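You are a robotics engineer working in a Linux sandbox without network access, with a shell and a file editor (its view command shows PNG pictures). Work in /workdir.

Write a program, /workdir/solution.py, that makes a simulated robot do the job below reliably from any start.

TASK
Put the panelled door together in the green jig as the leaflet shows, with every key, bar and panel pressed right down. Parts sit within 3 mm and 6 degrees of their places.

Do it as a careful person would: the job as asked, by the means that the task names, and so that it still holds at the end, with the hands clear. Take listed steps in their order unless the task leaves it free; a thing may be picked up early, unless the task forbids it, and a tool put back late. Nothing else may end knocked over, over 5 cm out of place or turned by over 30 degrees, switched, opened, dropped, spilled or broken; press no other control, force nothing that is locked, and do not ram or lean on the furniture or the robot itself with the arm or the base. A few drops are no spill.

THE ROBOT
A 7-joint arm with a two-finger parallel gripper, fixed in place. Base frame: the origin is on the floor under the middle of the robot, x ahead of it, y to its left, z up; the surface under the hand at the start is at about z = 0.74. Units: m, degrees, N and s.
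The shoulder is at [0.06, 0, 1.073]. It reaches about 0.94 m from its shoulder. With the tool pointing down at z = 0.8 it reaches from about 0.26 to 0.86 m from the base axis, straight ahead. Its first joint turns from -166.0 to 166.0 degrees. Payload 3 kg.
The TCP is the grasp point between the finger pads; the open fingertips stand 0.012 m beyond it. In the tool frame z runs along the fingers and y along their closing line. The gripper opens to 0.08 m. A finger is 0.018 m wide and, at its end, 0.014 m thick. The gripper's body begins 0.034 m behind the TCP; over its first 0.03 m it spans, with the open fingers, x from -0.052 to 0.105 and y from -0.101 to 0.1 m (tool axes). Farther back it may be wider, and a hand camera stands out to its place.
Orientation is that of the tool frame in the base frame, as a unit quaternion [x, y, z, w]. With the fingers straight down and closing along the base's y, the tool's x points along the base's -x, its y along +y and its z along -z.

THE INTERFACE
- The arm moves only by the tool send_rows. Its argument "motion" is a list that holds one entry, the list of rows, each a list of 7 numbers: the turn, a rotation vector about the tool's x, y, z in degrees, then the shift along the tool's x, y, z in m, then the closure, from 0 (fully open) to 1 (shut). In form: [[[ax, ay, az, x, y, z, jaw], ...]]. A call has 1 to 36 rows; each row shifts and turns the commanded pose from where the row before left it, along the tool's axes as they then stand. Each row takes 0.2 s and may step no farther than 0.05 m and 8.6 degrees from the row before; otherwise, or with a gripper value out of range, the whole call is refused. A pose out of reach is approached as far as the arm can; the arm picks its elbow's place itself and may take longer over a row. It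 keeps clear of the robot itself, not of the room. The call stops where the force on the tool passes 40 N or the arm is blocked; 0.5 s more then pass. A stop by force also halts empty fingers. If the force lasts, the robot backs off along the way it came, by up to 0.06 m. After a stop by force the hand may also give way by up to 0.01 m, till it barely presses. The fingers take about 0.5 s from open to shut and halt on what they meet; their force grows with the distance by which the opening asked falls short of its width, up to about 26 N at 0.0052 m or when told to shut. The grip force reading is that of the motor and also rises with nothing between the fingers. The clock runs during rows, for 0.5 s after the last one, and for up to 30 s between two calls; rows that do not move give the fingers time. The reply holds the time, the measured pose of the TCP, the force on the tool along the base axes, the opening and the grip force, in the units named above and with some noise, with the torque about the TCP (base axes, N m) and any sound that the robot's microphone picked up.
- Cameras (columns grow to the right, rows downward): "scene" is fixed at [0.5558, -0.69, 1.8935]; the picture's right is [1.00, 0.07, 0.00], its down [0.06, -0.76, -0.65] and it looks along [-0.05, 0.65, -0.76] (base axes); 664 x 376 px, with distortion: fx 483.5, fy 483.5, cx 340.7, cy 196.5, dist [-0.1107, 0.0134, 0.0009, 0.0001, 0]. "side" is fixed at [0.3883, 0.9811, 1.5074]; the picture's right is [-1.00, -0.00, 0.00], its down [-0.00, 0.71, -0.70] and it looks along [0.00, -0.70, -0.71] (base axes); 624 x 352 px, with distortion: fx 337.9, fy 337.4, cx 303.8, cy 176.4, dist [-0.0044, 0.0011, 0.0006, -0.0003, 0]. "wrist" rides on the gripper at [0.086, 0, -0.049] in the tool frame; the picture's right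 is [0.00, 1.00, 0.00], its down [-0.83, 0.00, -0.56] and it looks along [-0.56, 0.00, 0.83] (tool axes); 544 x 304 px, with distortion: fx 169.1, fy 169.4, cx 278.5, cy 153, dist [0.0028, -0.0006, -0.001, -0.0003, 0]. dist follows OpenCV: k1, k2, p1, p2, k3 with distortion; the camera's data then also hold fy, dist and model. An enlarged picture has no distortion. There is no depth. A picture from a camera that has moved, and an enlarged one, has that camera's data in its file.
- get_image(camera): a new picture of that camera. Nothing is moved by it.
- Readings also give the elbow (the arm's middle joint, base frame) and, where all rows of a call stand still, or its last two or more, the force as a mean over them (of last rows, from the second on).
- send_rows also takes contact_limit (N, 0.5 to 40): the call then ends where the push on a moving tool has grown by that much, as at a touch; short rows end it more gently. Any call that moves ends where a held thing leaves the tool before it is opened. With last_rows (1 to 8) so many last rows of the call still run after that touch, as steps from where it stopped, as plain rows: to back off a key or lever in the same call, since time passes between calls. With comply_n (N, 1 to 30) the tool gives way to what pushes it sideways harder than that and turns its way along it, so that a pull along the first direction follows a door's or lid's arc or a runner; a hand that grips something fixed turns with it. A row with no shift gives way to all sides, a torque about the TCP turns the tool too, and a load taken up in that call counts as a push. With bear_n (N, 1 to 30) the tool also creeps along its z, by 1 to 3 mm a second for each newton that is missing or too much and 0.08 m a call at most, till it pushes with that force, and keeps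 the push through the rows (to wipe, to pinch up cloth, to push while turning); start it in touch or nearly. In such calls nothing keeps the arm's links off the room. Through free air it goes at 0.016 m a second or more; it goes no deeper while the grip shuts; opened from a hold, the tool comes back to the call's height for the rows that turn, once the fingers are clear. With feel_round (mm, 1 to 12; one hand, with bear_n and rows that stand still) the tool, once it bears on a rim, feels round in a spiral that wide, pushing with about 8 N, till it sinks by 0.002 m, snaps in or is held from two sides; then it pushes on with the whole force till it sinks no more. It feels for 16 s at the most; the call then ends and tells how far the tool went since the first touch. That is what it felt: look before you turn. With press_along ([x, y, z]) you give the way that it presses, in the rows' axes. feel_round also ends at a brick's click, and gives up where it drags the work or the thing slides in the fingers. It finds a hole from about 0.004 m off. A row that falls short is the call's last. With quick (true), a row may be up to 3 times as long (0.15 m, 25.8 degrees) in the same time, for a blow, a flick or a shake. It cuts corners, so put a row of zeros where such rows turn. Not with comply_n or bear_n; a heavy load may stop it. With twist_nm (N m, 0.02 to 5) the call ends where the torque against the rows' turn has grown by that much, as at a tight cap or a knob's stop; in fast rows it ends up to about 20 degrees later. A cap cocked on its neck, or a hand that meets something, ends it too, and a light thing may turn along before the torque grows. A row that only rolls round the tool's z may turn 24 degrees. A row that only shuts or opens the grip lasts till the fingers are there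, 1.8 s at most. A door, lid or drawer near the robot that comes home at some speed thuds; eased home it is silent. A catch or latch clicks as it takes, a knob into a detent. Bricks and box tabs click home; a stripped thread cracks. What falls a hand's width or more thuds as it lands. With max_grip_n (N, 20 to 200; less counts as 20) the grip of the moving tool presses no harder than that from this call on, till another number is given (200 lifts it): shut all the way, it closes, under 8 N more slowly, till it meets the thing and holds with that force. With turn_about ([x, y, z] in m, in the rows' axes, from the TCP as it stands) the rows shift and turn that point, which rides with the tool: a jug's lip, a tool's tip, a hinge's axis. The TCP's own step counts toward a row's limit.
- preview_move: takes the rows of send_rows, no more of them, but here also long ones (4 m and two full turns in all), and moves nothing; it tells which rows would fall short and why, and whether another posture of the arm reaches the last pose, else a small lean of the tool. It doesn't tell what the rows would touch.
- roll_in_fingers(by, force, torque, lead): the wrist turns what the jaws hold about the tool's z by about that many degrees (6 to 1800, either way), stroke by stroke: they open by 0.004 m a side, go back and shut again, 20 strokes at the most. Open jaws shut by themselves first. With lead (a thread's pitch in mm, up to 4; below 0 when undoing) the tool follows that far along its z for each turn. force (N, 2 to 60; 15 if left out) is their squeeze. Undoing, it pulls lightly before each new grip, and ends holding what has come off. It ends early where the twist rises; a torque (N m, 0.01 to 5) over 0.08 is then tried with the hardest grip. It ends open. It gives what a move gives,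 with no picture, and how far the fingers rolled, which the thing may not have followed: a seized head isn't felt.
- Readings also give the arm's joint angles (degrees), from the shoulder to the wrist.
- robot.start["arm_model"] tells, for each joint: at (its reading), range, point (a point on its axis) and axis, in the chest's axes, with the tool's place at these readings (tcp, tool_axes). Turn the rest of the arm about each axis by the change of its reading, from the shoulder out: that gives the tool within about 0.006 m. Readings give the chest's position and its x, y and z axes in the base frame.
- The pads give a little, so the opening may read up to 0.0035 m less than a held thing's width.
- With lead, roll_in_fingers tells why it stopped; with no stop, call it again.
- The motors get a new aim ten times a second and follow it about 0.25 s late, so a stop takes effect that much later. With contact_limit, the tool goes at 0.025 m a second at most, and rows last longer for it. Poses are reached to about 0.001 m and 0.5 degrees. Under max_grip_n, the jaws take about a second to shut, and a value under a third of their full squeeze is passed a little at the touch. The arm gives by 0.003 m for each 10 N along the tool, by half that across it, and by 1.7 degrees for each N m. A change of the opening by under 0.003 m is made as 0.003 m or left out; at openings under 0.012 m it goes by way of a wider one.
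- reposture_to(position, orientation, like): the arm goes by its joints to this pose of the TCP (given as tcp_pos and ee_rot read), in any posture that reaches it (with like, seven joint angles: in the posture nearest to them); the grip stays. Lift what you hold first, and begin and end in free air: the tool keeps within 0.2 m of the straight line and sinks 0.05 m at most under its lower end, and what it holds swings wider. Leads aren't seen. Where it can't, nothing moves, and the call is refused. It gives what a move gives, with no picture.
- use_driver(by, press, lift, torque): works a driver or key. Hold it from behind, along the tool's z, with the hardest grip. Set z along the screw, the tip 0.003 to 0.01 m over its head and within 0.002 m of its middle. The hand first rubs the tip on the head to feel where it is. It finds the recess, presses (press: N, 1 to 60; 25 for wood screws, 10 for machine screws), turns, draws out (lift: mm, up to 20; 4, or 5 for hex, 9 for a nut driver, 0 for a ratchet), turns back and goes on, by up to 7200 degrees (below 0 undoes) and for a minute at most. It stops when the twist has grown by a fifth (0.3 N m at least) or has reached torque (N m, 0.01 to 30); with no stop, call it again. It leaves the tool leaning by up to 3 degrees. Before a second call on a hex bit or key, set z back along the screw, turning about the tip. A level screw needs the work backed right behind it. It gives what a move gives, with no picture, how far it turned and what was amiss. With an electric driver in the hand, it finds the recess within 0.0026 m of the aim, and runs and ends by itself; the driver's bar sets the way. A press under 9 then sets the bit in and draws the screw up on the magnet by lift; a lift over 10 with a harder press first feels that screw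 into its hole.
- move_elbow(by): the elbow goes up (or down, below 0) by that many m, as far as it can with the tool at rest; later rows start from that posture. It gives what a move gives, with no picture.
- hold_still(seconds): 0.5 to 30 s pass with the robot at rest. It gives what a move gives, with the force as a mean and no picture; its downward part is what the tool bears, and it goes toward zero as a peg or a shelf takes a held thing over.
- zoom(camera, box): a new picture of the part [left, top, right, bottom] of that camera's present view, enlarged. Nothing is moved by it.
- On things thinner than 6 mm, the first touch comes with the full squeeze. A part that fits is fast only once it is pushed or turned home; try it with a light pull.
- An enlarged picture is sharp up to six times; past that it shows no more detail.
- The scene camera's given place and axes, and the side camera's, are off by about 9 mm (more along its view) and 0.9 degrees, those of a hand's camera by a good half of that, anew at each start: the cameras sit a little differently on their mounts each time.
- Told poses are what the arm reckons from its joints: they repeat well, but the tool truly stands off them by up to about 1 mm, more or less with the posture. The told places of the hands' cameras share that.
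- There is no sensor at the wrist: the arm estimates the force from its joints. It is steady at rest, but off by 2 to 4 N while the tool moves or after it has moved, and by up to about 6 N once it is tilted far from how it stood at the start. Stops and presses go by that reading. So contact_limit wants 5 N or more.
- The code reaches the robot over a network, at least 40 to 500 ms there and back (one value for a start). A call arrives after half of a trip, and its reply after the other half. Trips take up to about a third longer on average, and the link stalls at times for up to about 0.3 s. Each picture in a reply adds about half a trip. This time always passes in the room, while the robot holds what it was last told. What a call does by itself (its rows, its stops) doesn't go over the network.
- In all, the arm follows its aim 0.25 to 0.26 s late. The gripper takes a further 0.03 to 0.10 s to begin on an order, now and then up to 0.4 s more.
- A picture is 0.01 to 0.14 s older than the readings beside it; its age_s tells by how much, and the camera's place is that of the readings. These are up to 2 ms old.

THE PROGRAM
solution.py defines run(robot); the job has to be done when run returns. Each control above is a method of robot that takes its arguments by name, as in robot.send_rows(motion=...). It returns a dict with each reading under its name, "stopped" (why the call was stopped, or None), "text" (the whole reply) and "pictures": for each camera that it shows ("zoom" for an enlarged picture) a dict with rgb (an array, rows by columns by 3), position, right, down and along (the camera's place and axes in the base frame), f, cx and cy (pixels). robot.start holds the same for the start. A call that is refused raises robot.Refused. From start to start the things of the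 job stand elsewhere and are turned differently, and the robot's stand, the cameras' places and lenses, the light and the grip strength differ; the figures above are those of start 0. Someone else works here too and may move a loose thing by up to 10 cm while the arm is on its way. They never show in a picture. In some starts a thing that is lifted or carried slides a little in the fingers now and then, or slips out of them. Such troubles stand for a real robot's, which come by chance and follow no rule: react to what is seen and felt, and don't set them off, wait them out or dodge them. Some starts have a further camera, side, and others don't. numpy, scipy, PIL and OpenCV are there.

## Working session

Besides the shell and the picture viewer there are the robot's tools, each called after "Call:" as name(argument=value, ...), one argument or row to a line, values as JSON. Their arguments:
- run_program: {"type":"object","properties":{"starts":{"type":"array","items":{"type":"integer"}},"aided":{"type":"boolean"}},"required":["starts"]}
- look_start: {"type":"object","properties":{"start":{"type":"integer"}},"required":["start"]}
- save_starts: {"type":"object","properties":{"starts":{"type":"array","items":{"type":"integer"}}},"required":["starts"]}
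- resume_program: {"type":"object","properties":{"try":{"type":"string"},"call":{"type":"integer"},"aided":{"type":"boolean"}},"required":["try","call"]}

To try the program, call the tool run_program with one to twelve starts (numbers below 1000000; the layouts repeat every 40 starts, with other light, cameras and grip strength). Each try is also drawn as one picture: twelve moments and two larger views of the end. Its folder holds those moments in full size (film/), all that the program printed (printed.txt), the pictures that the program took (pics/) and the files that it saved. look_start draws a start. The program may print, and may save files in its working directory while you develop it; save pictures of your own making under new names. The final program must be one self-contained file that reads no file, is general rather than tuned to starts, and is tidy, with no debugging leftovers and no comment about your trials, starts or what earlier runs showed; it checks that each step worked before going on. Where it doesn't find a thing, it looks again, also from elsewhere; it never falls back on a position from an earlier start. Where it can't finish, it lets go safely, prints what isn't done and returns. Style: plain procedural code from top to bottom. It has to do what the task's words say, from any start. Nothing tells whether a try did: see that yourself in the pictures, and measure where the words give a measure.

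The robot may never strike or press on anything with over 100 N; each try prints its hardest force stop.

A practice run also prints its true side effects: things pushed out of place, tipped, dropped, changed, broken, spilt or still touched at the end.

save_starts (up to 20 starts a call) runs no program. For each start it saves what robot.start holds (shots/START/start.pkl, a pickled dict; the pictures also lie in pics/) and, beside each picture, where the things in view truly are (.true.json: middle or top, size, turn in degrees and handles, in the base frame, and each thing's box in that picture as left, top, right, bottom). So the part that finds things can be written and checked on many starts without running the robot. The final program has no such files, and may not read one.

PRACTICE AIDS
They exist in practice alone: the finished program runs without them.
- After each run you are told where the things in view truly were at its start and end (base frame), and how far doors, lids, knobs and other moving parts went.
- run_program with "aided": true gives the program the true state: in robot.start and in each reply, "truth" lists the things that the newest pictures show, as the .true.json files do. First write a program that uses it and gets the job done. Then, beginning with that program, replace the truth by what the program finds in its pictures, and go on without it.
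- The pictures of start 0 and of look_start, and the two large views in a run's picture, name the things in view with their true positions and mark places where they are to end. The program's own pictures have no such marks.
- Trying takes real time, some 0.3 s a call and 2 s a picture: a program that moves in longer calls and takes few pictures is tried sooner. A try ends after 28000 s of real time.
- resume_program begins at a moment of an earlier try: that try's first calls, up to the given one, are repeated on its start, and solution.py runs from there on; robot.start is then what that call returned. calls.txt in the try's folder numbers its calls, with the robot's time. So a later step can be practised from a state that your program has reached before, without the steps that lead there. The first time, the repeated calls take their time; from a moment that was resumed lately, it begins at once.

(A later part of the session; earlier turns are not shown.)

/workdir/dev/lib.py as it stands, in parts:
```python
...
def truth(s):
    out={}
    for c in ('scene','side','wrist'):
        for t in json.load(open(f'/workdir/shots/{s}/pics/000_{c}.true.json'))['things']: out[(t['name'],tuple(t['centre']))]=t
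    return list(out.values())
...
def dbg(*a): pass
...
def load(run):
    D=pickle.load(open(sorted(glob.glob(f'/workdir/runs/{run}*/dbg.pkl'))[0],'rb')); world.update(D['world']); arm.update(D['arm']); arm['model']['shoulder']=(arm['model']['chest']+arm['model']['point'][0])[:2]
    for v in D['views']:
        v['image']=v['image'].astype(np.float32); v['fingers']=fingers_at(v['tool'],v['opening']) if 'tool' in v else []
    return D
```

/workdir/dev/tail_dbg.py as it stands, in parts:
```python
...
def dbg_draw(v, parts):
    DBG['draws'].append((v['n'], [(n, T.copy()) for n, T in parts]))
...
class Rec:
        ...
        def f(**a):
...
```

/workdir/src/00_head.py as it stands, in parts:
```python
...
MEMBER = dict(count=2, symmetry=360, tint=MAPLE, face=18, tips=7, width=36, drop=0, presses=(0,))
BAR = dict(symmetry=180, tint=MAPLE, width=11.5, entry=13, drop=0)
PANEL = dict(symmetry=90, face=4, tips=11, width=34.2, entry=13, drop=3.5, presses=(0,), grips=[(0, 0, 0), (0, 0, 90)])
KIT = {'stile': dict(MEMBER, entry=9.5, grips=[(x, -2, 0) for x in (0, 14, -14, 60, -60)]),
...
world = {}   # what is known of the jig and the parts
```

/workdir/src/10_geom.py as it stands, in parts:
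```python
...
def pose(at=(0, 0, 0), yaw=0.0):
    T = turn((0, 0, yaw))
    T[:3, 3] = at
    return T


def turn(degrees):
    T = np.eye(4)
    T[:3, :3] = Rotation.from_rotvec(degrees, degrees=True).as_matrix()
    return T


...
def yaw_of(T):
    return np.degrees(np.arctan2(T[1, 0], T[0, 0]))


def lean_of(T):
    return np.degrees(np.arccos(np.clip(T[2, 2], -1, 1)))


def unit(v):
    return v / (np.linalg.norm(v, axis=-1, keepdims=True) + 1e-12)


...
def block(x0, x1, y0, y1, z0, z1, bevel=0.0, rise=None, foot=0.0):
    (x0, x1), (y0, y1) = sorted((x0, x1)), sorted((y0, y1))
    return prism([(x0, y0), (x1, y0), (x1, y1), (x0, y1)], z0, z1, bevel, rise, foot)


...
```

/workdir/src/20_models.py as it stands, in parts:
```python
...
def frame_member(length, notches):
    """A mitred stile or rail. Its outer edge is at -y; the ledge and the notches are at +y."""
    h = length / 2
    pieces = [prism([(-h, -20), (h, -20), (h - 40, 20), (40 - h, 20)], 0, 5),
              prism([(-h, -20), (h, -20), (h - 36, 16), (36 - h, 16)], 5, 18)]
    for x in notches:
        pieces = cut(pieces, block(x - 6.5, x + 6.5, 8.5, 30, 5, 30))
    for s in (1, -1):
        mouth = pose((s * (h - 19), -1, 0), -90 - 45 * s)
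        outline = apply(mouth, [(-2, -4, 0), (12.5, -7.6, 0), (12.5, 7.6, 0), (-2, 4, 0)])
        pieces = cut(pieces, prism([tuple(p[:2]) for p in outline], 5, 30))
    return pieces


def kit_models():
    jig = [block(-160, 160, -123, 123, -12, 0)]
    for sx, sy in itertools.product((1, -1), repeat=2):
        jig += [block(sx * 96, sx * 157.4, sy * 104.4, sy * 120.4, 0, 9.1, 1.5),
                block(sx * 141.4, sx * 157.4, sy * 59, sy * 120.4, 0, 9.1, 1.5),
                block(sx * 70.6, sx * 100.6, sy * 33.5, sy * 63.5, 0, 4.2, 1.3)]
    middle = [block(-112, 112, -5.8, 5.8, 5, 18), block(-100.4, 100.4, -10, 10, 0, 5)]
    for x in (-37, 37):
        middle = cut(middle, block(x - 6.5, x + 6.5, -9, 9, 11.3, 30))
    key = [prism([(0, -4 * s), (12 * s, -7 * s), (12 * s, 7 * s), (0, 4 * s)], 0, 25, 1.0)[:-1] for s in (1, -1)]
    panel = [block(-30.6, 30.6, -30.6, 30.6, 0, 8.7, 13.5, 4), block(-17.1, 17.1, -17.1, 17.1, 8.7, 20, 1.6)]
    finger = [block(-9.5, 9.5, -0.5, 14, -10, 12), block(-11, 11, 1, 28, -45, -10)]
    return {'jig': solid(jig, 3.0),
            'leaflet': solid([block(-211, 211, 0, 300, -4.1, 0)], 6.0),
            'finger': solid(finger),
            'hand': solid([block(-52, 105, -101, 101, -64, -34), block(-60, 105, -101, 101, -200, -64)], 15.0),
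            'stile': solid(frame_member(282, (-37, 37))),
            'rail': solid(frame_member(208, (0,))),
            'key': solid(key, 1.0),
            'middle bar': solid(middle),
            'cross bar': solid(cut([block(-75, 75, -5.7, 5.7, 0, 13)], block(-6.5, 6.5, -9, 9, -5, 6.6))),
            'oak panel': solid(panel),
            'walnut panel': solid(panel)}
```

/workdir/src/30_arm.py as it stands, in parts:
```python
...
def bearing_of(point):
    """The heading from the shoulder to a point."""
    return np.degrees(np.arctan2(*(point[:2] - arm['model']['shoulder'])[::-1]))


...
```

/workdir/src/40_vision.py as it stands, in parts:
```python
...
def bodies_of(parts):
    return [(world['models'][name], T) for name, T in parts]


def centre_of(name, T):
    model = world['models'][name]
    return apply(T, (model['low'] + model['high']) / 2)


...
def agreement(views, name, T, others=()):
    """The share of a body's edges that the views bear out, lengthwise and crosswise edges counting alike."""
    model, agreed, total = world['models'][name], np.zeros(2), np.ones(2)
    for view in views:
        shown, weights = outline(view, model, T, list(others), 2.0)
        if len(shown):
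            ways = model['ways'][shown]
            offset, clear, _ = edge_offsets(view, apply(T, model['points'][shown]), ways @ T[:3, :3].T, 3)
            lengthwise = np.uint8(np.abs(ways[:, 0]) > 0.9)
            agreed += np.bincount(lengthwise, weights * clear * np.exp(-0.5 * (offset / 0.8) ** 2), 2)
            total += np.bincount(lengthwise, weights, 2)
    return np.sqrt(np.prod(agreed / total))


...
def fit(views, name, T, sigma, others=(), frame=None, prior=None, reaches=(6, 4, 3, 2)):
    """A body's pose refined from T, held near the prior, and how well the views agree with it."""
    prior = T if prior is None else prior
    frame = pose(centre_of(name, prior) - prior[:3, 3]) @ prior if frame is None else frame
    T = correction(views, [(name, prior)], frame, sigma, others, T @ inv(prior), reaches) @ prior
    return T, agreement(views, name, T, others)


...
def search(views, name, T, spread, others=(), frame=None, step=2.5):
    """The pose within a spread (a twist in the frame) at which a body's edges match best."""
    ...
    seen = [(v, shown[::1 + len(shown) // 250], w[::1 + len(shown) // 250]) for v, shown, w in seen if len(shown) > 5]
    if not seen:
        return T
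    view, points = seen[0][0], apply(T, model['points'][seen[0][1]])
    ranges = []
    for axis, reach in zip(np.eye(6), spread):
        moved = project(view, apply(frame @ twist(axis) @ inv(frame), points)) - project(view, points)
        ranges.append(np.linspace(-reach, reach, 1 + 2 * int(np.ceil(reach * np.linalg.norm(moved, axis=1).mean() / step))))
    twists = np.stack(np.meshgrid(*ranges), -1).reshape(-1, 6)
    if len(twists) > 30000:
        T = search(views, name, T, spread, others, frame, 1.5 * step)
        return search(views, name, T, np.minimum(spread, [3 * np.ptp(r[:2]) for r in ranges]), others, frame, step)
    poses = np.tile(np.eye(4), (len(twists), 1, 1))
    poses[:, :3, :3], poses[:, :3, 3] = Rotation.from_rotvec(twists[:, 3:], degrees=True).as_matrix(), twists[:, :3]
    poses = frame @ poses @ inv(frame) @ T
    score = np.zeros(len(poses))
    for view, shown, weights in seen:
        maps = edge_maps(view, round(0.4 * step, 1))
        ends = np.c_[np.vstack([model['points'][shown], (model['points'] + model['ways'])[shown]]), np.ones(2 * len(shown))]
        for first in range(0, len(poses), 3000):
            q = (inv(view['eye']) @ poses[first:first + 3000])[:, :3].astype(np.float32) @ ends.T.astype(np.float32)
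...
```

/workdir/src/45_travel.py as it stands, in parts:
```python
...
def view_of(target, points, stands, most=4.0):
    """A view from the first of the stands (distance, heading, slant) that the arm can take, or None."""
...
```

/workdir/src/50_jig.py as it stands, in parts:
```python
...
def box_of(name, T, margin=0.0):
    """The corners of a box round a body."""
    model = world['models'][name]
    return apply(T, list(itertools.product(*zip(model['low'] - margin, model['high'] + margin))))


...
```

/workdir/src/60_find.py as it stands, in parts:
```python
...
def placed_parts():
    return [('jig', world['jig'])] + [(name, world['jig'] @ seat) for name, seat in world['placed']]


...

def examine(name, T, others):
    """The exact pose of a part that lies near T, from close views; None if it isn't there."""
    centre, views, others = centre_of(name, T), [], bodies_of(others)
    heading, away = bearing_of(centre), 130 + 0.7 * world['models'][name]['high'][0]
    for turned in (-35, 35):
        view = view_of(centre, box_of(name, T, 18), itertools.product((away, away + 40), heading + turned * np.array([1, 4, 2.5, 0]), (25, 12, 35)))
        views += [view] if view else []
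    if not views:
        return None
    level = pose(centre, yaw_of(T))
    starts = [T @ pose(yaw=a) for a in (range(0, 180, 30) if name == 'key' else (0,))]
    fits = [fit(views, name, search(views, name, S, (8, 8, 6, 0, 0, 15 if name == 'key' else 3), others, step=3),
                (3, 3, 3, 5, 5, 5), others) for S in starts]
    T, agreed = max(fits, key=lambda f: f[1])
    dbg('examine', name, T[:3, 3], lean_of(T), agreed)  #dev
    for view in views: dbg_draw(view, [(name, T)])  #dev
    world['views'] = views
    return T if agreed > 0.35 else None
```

View /tmp/a.png

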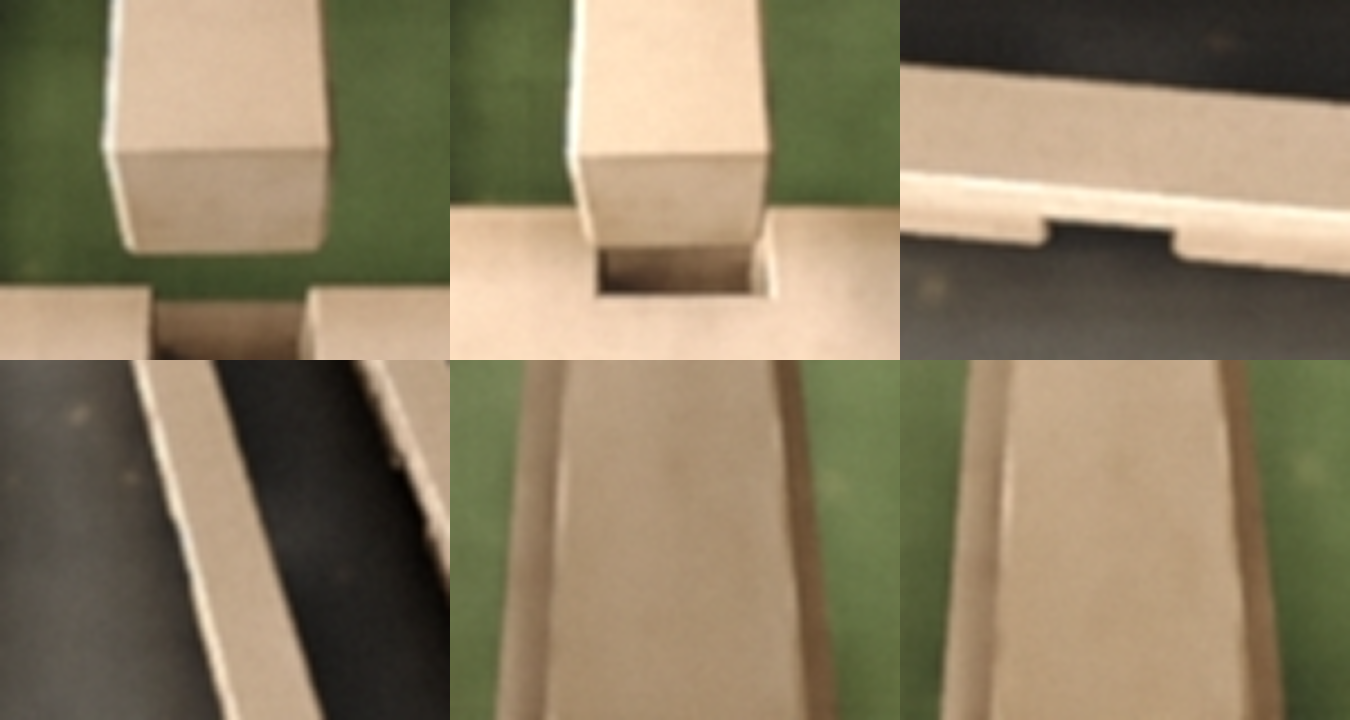

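```bash
cd /workdir && python - <<'E'
p='src/20_models.py'; s=open(p).read()
s=s.replace("(40 - h, 20)], 0, 5),","(40 - h, 20)], 0, 5, foot=0.8),")
s=s.replace("middle = [block(-112, 112, -5.8, 5.8, 5, 18), block(-100.4, 100.4, -10, 10, 0, 5)]","middle = [block(-112, 112, -5.9, 5.9, 5, 18), block(-100.4, 100.4, -9.9, 9.9, 0, 5, foot=0.8)]")
s=s.replace("0, 25, 1.0)[:-1] for","0, 25, 1.0, foot=1.0)[:-2] for")
s=s.replace("panel = [block(-30.6, 30.6, -30.6, 30.6, 0, 8.7, 13.5, 4), block(-17.1, 17.1, -17.1, 17.1, 8.7, 20, 1.6)]","panel = [block(-30.6, 30.6, -30.6, 30.6, 0, 8, 13.6, 3, 1.0), block(-17, 17, -17, 17, 8, 20, 1.5)]")
s=s.replace("block(-75, 75, -5.7, 5.7, 0, 13)","block(-75.2, 75.2, -5.8, 5.8, 0, 13.1, foot=0.7)")
open(p,'w').write(s)
p='src/00_head.py'; s=open(p).read()
s=s.replace("width=34.2","width=34").replace("width=11.5","width=12")
open(p,'w').write(s)
p='src/40_vision.py'; s=open(p).read()
s=s.replace("model, agreed, total = world['models'][name], np.zeros(2), np.ones(2)","model, agreed, total = world['models'][name], np.zeros(2), np.zeros(2)")
s=s.replace("    return np.sqrt(np.prod(agreed / total))","    return np.sqrt(np.prod((agreed + 2 * agreed.sum() / (total.sum() + 2)) / (total + 2)))")
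open(p,'w').write(s)
p='src/60_find.py'; s=open(p).read()
a=s.index('def examine(')
s=s[:a]+'''def about_centre(name, T, degrees):
    """A pose turned about the part's centre, by a rotation vector in its own frame."""
    centre = centre_of(name, np.eye(4))
    return T @ pose(centre) @ turn(degrees) @ pose(-centre)


def best_pose(views, name, guess, others):
    """The pose near a guess that explains the views best, however the part lies, and how well it does."""
    size = world['models'][name]['high'][0]
    spread = np.array([10, 10, 12, 0, 0, np.clip(400 / size, 4, 15)])
    starts = [[guess]]
    if name == 'key':
        level = pose(centre_of(name, guess)) @ pose(-centre_of(name, np.eye(4)))
        starts += [[about_centre(name, level @ pose(yaw=yaw), lie) for yaw in range(0, 180, 30)]
                   for lie in ((0, 0, 0), (90, 0, 0), (0, 90, 0))]

    def refined(T, spread, step):
        frame = pose(centre_of(name, T), yaw_of(T))
        T = search(views, name, T, spread, others, frame, step)
        T = search(views, name, T, np.minimum(spread, (2, 2, 2, 5, 60 / size, 60 / size)), others, frame, step / 2)
        return fit(views, name, T, (3, 3, 3, 5, 5, 5), others)

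    fits = []
    for group in starts:
        fits = sorted(fits + [refined(T, spread, 6) for T in group], key=lambda f: -f[1])
        if fits[0][1] > 0.66:
            return fits[0]
    leaning = (*spread[:3] / 2, 30, np.clip(1200 / size, 10, 30), spread[5])
    for T in [guess] * (name != 'key') + [T for T, _ in fits[:4]]:
        fits = sorted(fits + [refined(T, leaning, 6)], key=lambda f: -f[1])
        if fits[0][1] > 0.66:
            break
    return fits[0]


def examine(name, guess, others):
    """The exact pose of a part that lies near the guess, from close views; None if it isn't there."""
    centre, views = centre_of(name, guess), []
    heading, away = bearing_of(centre), 130 + 0.7 * world['models'][name]['high'][0]
    for turned in (-35, 35):
        stands = itertools.product((away, away + 40), heading + turned * np.array([1, 4, 2.5, 0]), (25, 12, 35))
        view = view_of(centre, box_of(name, guess, 24), stands)
        views += [view] if view else []
    if not views:
        return None
    T, agreed = best_pose(views, name, guess, bodies_of(others))
    dbg('examine', name, T[:3, 3], lean_of(T), agreed)  #dev
    for view in views: dbg_draw(view, [(name, T)])  #dev
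    world['views'] = views
    if name == 'key' and world['spots']:
        # A key's two ends look alike; one that has toppled off the mat lies with its top outward.
        outward = unit(centre - np.mean(world['spots'], 0))
        T = T if T[:3, 2] @ (guess[:3, 2] + 0.5 * outward) > 0 else about_centre(name, T, (180, 0, 0))
    return T if agreed > 0.42 else None
'''
open(p,'w').write(s)
E
cat > dev/t_exam.py <<'E'
exec(open('/workdir/dev/lib.py').read())
ims=[]
for s in eval(sys.argv[1]):
    D=load('016_start%d'%s); tr=truth(s)
    for name,T,vs in world['shots']:
        V=[D['views'][n] for n in vs]; t0=time.time()
        others=bodies_of([p for p in world['loose'] if not np.allclose(p[1],T)]+placed_parts())
        F,a=best_pose(V,name,T,others); c=centre_of(name,F)
        t=min(tr,key=lambda t:np.linalg.norm(np.array(t['centre'])*1000-c))
        print(s,name,'%.2f'%a,'lean %.0f'%lean_of(F),'true tilt',t['tilt'],'err',(c-np.array(t['centre'])*1000).round(1),'guess off',(centre_of(name,T)-c).round(0),'%.0fs'%(time.time()-t0),flush=True)
E
export OMP_NUM_THREADS=1; python dev/t_exam.py "[6,7,11]" > /tmp/o1 2>&1 & python dev/t_exam.py "[15,35,18]" > /tmp/o2 2>&1; wait; cat /tmp/o1 /tmp/o2
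```

```text
Still running in the background as job /tmp/bash_jobs.1000/68564503c0ae (pid 3997).
```

```bash
cat /tmp/o1 /tmp/o2
```

```text
6 key 0.81 lean 90 true tilt 90 err [ 0.1 -0.5  0.4] guess off [4. 7. 8.] 2s
6 key 0.81 lean 0 true tilt 0 err [-0.5 -0.1 -0.1] guess off [1. 2. 1.] 0s
6 key 0.83 lean 0 true tilt 0 err [31.7 31.5 -0.1] guess off [-1.  2.  1.] 0s
6 key 0.81 lean 0 true tilt 0 err [-0.1  0.1  0.2] guess off [0. 1. 0.] 0s
6 stile 0.96 lean 0 true tilt 0 err [-0.3 -0.3  0.2] guess off [0. 0. 0.] 0s
6 stile 0.88 lean 0 true tilt 0 err [0.5 0.2 0. ] guess off [-1.  0. -0.] 0s
7 key 0.71 lean 92 true tilt 90 err [-0.8 -3.8 -1. ] guess off [12.  6. 14.] 3s
7 key 0.70 lean 0 true tilt 0 err [ -3.1 -55.4   0.9] guess off [ 1.  0. -0.] 0s
7 key 0.67 lean 0 true tilt 0 err [-0.2 -0.  -0.8] guess off [ 1. -0.  1.] 0s
7 key 0.70 lean 0 true tilt 0 err [-0.   0.7  0.8] guess off [ 2.  0. -0.] 0s
7 stile 0.94 lean 0 true tilt 0 err [-0.1  0.1 -0.5] guess off [ 1. -0.  0.] 0s
7 stile 0.96 lean 0 true tilt 0 err [-0.4  0.5  0. ] guess off [ 1. -0. -0.] 0s
11 key 0.67 lean 89 true tilt 90 err [-0.2 -0.2  0.6] guess off [-2. 13. 13.] 2s
11 key 0.79 lean 0 true tilt 0 err [ 0.6 -0.3  0.6] guess off [3. 2. 8.] 0s
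11 key 0.84 lean 0 true tilt 0 err [ 39.6 -39.3  -0.1] guess off [ 1. -0.  1.] 0s
11 key 0.85 lean 0 true tilt 0 err [-0.2  0.5 -0.1] guess off [ 1. -0.  1.] 0s
11 stile 0.95 lean 0 true tilt 0 err [ 0.4 -0.4  0.4] guess off [ 0. -0.  0.] 0s
11 stile 0.90 lean 12 true tilt 13 err [ 0.1  0.4 -0.3] guess off [-0.  0. -0.] 0s
15 key 0.68 lean 1 true tilt 0 err [-0.5 -0.3  0.5] guess off [ 1.  2. -0.] 0s
15 key 0.73 lean 0 true tilt 0 err [-0.4  0.1  0.9] guess off [ 3. -0. -0.] 0s
15 key 0.84 lean 0 true tilt 0 err [40.4  2.6  0.1] guess off [ 2. -5.  0.] 0s
15 key 0.72 lean 0 true tilt 0 err [-0.5 -0.1  0.4] guess off [2. 0. 0.] 0s
15 stile 0.91 lean 1 true tilt 0 err [-0.6  0.2 -0.5] guess off [ 0. -0.  1.] 0s
15 stile 0.86 lean 9 true tilt 10 err [-0.2 -0.1  0.1] guess off [-0.  1. -1.] 0s
```

```bash
cd /workdir && python - <<'E'
p='src/40_vision.py'; s=open(p).read()
s=s.replace('''    twists = np.stack(np.meshgrid(*ranges), -1).reshape(-1, 6)
    if len(twists) > 30000:
        T = search(views, name, T, spread, others, frame, 1.5 * step)
        return search(views, name, T, np.minimum(spread, [3 * np.ptp(r[:2]) for r in ranges]), others, frame, step)
''','''    if np.prod([len(r) for r in ranges]) > 30000:
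        T = search(views, name, T, spread, others, frame, 1.4 * step)
        return search(views, name, T, [0.99 * np.ptp(r[:2]) for r in ranges], others, frame, step)
    twists = np.stack(np.meshgrid(*ranges), -1).reshape(-1, 6)
''')
s=s.replace("[0.99 * np.ptp(r[:2]) for r in ranges]","[np.ptp(r[:2]) * 0.9 for r in ranges]")
open(p,'w').write(s)
E
cat > /tmp/t.py <<'E'
exec(open('/workdir/dev/lib.py').read())
for s in eval(sys.argv[1]):
    D=load('016_start%d'%s); tr=truth(s)
    for name,guess,vs in world['shots'][:6]:
        if name!='key': continue
        views=[D['views'][n] for n in vs]; t0=time.process_time()
        others=bodies_of([p for p in world['loose'] if not np.allclose(p[1],guess)]+placed_parts())
        level = pose(centre_of(name, guess)) @ pose(-centre_of(name, np.eye(4)))
        out=[]
        for lie in ((0, 0, 0), (90, 0, 0), (0, 90, 0)):
            F=[]
            for yaw in range(0,180,30):
                T=about_centre(name, level @ pose(yaw=yaw), lie); frame=pose(centre_of(name,T))
                T=search(views,name,T,(10,10,12,0,0,15),others,frame,6)
                F.append(fit(views,name,T,(3,3,3,5,5,5),others,reaches=(8,6,4,3,2)))
            out.append(np.sort([f[1] for f in F])[::-1][:2])
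        print(s,np.array(out).ravel(),'%.1fs'%(time.process_time()-t0),flush=True)
E
export OMP_NUM_THREADS=1; timeout 250 python /tmp/t.py "[6,7,11]" > /tmp/o1 2>&1 & timeout 250 python /tmp/t.py "[35,15]" > /tmp/o2 2>&1; wait; cat /tmp/o1 /tmp/o2
```

```text
6 [0.25 0.23 0.39 0.31 0.81 0.81] 1.7s
6 [0.81 0.81 0.35 0.35 0.31 0.31] 1.9s
6 [0.83 0.44 0.31 0.31 0.35 0.3 ] 1.9s
6 [0.82 0.81 0.35 0.31 0.37 0.35] 1.9s
7 [0.24 0.22 0.48 0.42 0.32 0.28] 2.1s
7 [0.7  0.7  0.31 0.26 0.31 0.28] 1.9s
7 [0.67 0.65 0.27 0.22 0.3  0.26] 1.8s
7 [0.7  0.37 0.25 0.24 0.29 0.26] 2.7s
11 [0.27 0.27 0.25 0.25 0.52 0.49] 1.6s
11 [0.79 0.79 0.31 0.31 0.32 0.32] 2.3s
11 [0.84 0.43 0.3  0.25 0.33 0.27] 1.8s
11 [0.85 0.84 0.31 0.28 0.4  0.34] 1.8s
35 [0.41 0.31 0.19 0.19 0.23 0.21] 1.9s
35 [0.62 0.6  0.32 0.27 0.44 0.36] 1.8s
35 [0.74 0.36 0.29 0.24 0.33 0.2 ] 1.8s
35 [0.8  0.79 0.26 0.24 0.31 0.29] 1.8s
15 [0.7  0.68 0.27 0.26 0.3  0.29] 1.9s
15 [0.73 0.34 0.3  0.3  0.33 0.23] 2.3s
15 [0.84 0.84 0.31 0.29 0.37 0.37] 2.4s
15 [0.71 0.71 0.3  0.3  0.28 0.28] 2.0s
```

```bash
cd /workdir && ls && ls src dev runs && wc -l src/*.py && cat build.sh resume.sh && cat src/00_head.py src/10_geom.py src/20_models.py
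```

```text
build.sh
dev
pics
resume.sh
runs
shots
solution.py
src
start0
dev:
ba.py
ba1.pkl
ba2.pkl
ba2.py
ba3.pkl
ba3.py
base.py
cal.pkl
lib.py
meas.py
mont.py
show.py
t_cal.py
t_det.py
t_exam.py
tail_dbg.py
tail_exp1.py
tail_exp2.py
tail_exp3.py
tail_exp4.py
tail_survey.py

runs:
002_start1
004_start1
005_start32
006_start32
007_start32
008_start32
009_start0
009_start1
009_start11
009_start12
009_start15
009_start17
009_start18
009_start21
009_start26
009_start31
009_start35
009_start6
010_start32
011_start32
012_start32
013_start32
014_start32
015_start32
016_start11
016_start15
016_start18
016_start35
016_start6
016_start7

src:
00_head.py
10_geom.py
20_models.py
30_arm.py
40_vision.py
45_travel.py
50_jig.py
60_find.py
65_plan.py
70_handle.py
90_run.py
   46 src/00_head.py
  162 src/10_geom.py
   41 src/20_models.py
  125 src/30_arm.py
  226 src/40_vision.py
   66 src/45_travel.py
  110 src/50_jig.py
  151 src/60_find.py
  119 src/65_plan.py
  228 src/70_handle.py
   60 src/90_run.py
 1334 total
#!/bin/bash
cd /workdir
if [ "$1" = final ]; then cat src/*.py | grep -v '#dev$' > solution.py; else cat src/*.py $1 dev/tail_dbg.py > solution.py; fi
python -c "import ast;ast.parse(open('solution.py').read())"; wc -l solution.py
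#!/bin/bash
# usage: resume.sh TRY CALL [python statement]
cd /workdir
printf "\n\ndef run(robot):\n    resume(robot, '$1', $2)\n    ${3:-assemble()}\n" > /tmp/tail_resume.py
./build.sh /tmp/tail_resume.py
"""Puts the panelled door together in the green jig.

Lengths are in mm and angles in degrees. Poses are 4 x 4 matrices in the base frame.
A part's frame lies in the middle of its underside, x along its length.
The jig's frame lies in the middle of its green face, x along it and y away from the robot.
"""
import itertools

import cv2
import numpy as np
from scipy.optimize import least_squares
from scipy.spatial import cKDTree
from scipy.spatial.transform import Rotation

TABLE_HEIGHT, MAT_HEIGHT, JIG_HEIGHT = 740, 748, 753   # first guesses; the pictures refine them

CLEAR_HEIGHT = 792                                       # over everything that lies on the table

# symmetry: the turn after which a part looks the same; tint: weights on log red, green and blue that bring out
# its wood; face: the height of its widest face; grips: x, y and heading of the hand on it; tips: how high over
# its underside the fingertips go; width: between the fingers; entry: how far it sinks into its seat; drop: how
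# much of that is left when the fingers have to let go; presses: where along it it is pressed down.
MAPLE, OAK, WALNUT = (1, 0, 0), (0.3, 1, -1), (3, -3, 0)
MEMBER = dict(count=2, symmetry=360, tint=MAPLE, face=18, tips=7, width=36, drop=0, presses=(0,))
BAR = dict(symmetry=180, tint=MAPLE, width=12, entry=13, drop=0)
PANEL = dict(symmetry=90, face=4, tips=11, width=34, entry=13, drop=3.5, presses=(0,), grips=[(0, 0, 0), (0, 0, 90)])
KIT = {'stile': dict(MEMBER, entry=9.5, grips=[(x, -2, 0) for x in (0, 14, -14, 60, -60)]),
       'rail': dict(MEMBER, entry=18, grips=[(x, -2, 0) for x in (15, -15, 35, -35)]),
       'key': dict(count=4, symmetry=180, tint=WALNUT, face=14, tips=14.5, width=24, entry=13, drop=0, presses=(0,),
                   grips=[(0, 0, 90)]),
       'middle bar': dict(BAR, count=1, face=17, tips=7, presses=(0, -85, 85), grips=[(x, 0, 0) for x in (0, 15, -15, 60, -60)]),
       'cross bar': dict(BAR, count=2, face=12, tips=2.5, presses=(0, -52, 52), grips=[(x, 0, 0) for x in (19, -19, 40, -40)]),
       'oak panel': dict(PANEL, count=2, tint=OAK),
       'walnut panel': dict(PANEL, count=4, tint=WALNUT)}

# The leaflet's steps: each part with its place and heading in the jig.
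STEPS = ([('stile', (0, 84, 0), 180), ('stile', (0, -84, 0), 0), ('rail', (121, 0, 0), 90), ('rail', (-121, 0, 0), -90)]
         + [('key', (122 * x, 85 * y, 5), -45 * x * y) for y in (1, -1) for x in (1, -1)]
         + [('middle bar', (0, 0, 0), 0), ('cross bar', (-37, 0, 5), 90), ('cross bar', (37, 0, 5), 90)]
         + [('oak panel', (0, y, 5), 0) for y in (37, -37)]
         + [('walnut panel', (x, y, 5), 0) for x in (-74, 74) for y in (37, -37)])

arm = {}     # the robot and its latest readings
world = {}   # what is known of the jig and the parts


# ---------------------------------------------------------------- poses (4 x 4, lengths in mm)

def pose(at=(0, 0, 0), yaw=0.0):
    T = turn((0, 0, yaw))
    T[:3, 3] = at
    return T


def turn(degrees):
    T = np.eye(4)
    T[:3, :3] = Rotation.from_rotvec(degrees, degrees=True).as_matrix()
    return T


def inv(T):
    return np.linalg.inv(T)


def apply(T, points):
    return np.asarray(points, float) @ T[:3, :3].T + T[:3, 3]


def twist(v):
    """The pose of a shift (mm) and a rotation vector (degrees)."""
    return pose(v[:3]) @ turn(v[3:])


def untwist(T):
    return np.r_[T[:3, 3], Rotation.from_matrix(T[:3, :3]).as_rotvec(degrees=True)]


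def yaw_of(T):
    return np.degrees(np.arctan2(T[1, 0], T[0, 0]))


def lean_of(T):
    return np.degrees(np.arccos(np.clip(T[2, 2], -1, 1)))


def unit(v):
    return v / (np.linalg.norm(v, axis=-1, keepdims=True) + 1e-12)


# ---------------------------------------------------------------- solids made of convex pieces

def plane(normal, point):
    n = unit(np.array(normal, float))
    return np.r_[n, -n @ point]


def prism(outline, z0, z1, bevel=0.0, rise=None, foot=0.0):
    """Planes round a convex, anticlockwise outline; the top rim may be bevelled and the foot chamfered."""
    rise = bevel if rise is None else rise
    planes = [plane((0, 0, -1), (0, 0, z0)), plane((0, 0, 1), (0, 0, z1))]
    for a, b in zip(outline, outline[1:] + outline[:1]):
        n = unit(np.array([b[1] - a[1], a[0] - b[0]], float))
        planes.append(plane((*n, 0), (*a, 0)))
        if bevel:
            planes.append(plane((*(n * rise), bevel), (*a, z1 - rise)))
        if foot:
            planes.append(plane((*n, -1), (*a, z0 + foot)))
    return np.array(planes)


def block(x0, x1, y0, y1, z0, z1, bevel=0.0, rise=None, foot=0.0):
    (x0, x1), (y0, y1) = sorted((x0, x1)), sorted((y0, y1))
    return prism([(x0, y0), (x1, y0), (x1, y1), (x0, y1)], z0, z1, bevel, rise, foot)


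def piece_edges(planes):
    """Ends of the edges of a convex piece."""
    i, j = np.triu_indices(len(planes), 1)
    along = np.cross(planes[i, :3], planes[j, :3])
    crossing = np.linalg.norm(along, axis=1) > 1e-3
    i, j, along = i[crossing], j[crossing], unit(along[crossing])
    foot = np.linalg.solve(np.stack([planes[i, :3], planes[j, :3], along], 1),
                           np.stack([-planes[i, 3], -planes[j, 3], 0 * i], 1)[..., None])[..., 0]
    lo, hi = clip_lines(foot @ planes[:, :3].T + planes[:, 3] - 1e-6, along @ planes[:, :3].T)
    real = hi - lo > 0.05
    return (foot + lo[:, None] * along)[real], (foot + hi[:, None] * along)[real]


def clip_lines(offset, slope):
    """The stretch of each line on which offset + t * slope < 0 for all planes (last axis)."""
    slope = np.where(np.abs(slope) < 1e-9, 1e-12, slope)
    t = -offset / slope
    return np.where(slope < 0, t, -1e6).max(-1), np.where(slope > 0, t, 1e6).min(-1)


def cut(pieces, hole):
    """The convex pieces that are left when a convex hole is taken out."""
    left = []
    for piece in pieces:
        if not has_volume(np.vstack([piece, hole])):
            left.append(piece)
            continue
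        for k in range(len(hole)):
            rest = np.vstack([piece, hole[:k], -hole[k:k + 1]])
            if has_volume(rest):
                left.append(rest)
    return left


def has_volume(planes):
    return len(piece_edges(planes + (0, 0, 0, 0.02))[0]) >= 6


def distance(model, points):
    """About how far points lie outside a model; below zero within it."""
    planes = model['planes']
    heights = points.reshape(-1, 3) @ planes[..., :3].reshape(-1, 3).T + planes[..., 3].ravel()
    return heights.reshape(*points.shape[:-1], *planes.shape[:2]).max(-1).min(-1)


def inside(model, points, margin=0.0):
    return distance(model, points) < margin


def solid(pieces, spacing=2.0):
    """A model: planes and corners of its pieces, and points with directions along its true edges."""
    corners = [np.unique(np.vstack(piece_edges(p)).round(3), axis=0) for p in pieces]
    pieces = [np.unique(p[(np.abs(c @ p[:, :3].T + p[:, 3]) < 0.01).sum(0) >= 3].round(9), axis=0)
              for p, c in zip(pieces, corners)]
    most = max(len(p) for p in pieces)
    model = {'planes': np.array([np.vstack([p] + [p[:1]] * (most - len(p))) for p in pieces]),
             'corners': corners, 'spacing': spacing}
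    ring = np.radians(np.arange(2.1, 360, 10))[:, None]
    points, ways = [], []
    for piece in pieces:
        for a, b in zip(*piece_edges(piece)):
            count = int(round(np.linalg.norm(b - a) / spacing))
            along = unit(b - a)
            u = unit(np.cross(along, (0.3, 0.5, 0.8)))
            spots = a + (b - a) * (np.arange(count)[:, None] + 0.5) / max(count, 1)
            filled = inside(model, spots[:, None] + 0.1 * (np.cos(ring) * u + np.sin(ring) * np.cross(along, u))).sum(1)
            for spot in spots[(filled != len(ring) // 2) & (filled != len(ring))]:
                points.append(spot)
                ways.append(along)
    points, ways = np.array(points), np.array(ways)
    twins = [j for i, j in cKDTree(points).query_pairs(0.3 * spacing)
             if np.linalg.norm(np.cross(points[j] - points[i], ways[i])) < 0.05 and abs(ways[i] @ ways[j]) > 0.999]
    model['points'], model['ways'] = np.delete(points, twins, 0), np.delete(ways, twins, 0)
    model['low'], model['high'] = np.vstack(corners).min(0), np.vstack(corners).max(0)
    lattice = np.stack(np.meshgrid(*[np.arange(a + 2, b, max(5, spacing)) for a, b in zip(model['low'], model['high'])]), -1).reshape(-1, 3)
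    model['core'] = lattice[inside(model, lattice)]
    return model


def hidden(points, eye, bodies):
    """Which points the bodies, pairs of model and pose, hide from the eye."""
    result = np.zeros(len(points), bool)
    for model, T in bodies:
        start, end = apply(inv(T), points), apply(inv(T), eye)
        way = unit(end - start)
        lo, hi = clip_lines(np.hstack([model['low'] - start, start - model['high']]), np.hstack([-way, way]))
        near = np.flatnonzero(~result & (hi > np.maximum(lo, 0)))
        normals = model['planes'][..., :3]
        lo, hi = clip_lines(np.einsum('nc,kmc->nkm', start[near], normals) + model['planes'][..., 3] + 0.01,
                            np.einsum('nc,kmc->nkm', way[near], normals))
        result[near] = (hi > np.maximum(lo, 0) + 0.02).any(1)
    return result


# ---------------------------------------------------------------- the kit

def frame_member(length, notches):
    """A mitred stile or rail. Its outer edge is at -y; the ledge and the notches are at +y."""
    h = length / 2
    pieces = [prism([(-h, -20), (h, -20), (h - 40, 20), (40 - h, 20)], 0, 5, foot=0.8),
              prism([(-h, -20), (h, -20), (h - 36, 16), (36 - h, 16)], 5, 18)]
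    for x in notches:
        pieces = cut(pieces, block(x - 6.5, x + 6.5, 8.5, 30, 5, 30))
    for s in (1, -1):
        mouth = pose((s * (h - 19), -1, 0), -90 - 45 * s)
        outline = apply(mouth, [(-2, -4, 0), (12.5, -7.6, 0), (12.5, 7.6, 0), (-2, 4, 0)])
        pieces = cut(pieces, prism([tuple(p[:2]) for p in outline], 5, 30))
    return pieces


def kit_models():
    jig = [block(-160, 160, -123, 123, -12, 0)]
    for sx, sy in itertools.product((1, -1), repeat=2):
        jig += [block(sx * 96, sx * 157.4, sy * 104.4, sy * 120.4, 0, 9.1, 1.5),
                block(sx * 141.4, sx * 157.4, sy * 59, sy * 120.4, 0, 9.1, 1.5),
                block(sx * 70.6, sx * 100.6, sy * 33.5, sy * 63.5, 0, 4.2, 1.3)]
    middle = [block(-112, 112, -5.9, 5.9, 5, 18), block(-100.4, 100.4, -9.9, 9.9, 0, 5, foot=0.8)]
    for x in (-37, 37):
        middle = cut(middle, block(x - 6.5, x + 6.5, -9, 9, 11.3, 30))
    key = [prism([(0, -4 * s), (12 * s, -7 * s), (12 * s, 7 * s), (0, 4 * s)], 0, 25, 1.0, foot=1.0)[:-2] for s in (1, -1)]
    panel = [block(-30.6, 30.6, -30.6, 30.6, 0, 8, 13.6, 3, 1.0), block(-17, 17, -17, 17, 8, 20, 1.5)]
    finger = [block(-9.5, 9.5, -0.5, 14, -10, 12), block(-11, 11, 1, 28, -45, -10)]
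    return {'jig': solid(jig, 3.0),
            'leaflet': solid([block(-211, 211, 0, 300, -4.1, 0)], 6.0),
            'finger': solid(finger),
            'hand': solid([block(-52, 105, -101, 101, -64, -34), block(-60, 105, -101, 101, -200, -64)], 15.0),
            'stile': solid(frame_member(282, (-37, 37))),
            'rail': solid(frame_member(208, (0,))),
            'key': solid(key, 1.0),
            'middle bar': solid(middle),
            'cross bar': solid(cut([block(-75.2, 75.2, -5.8, 5.8, 0, 13.1, foot=0.7)], block(-6.5, 6.5, -9, 9, -5, 6.6))),
            'oak panel': solid(panel),
            'walnut panel': solid(panel)}
```

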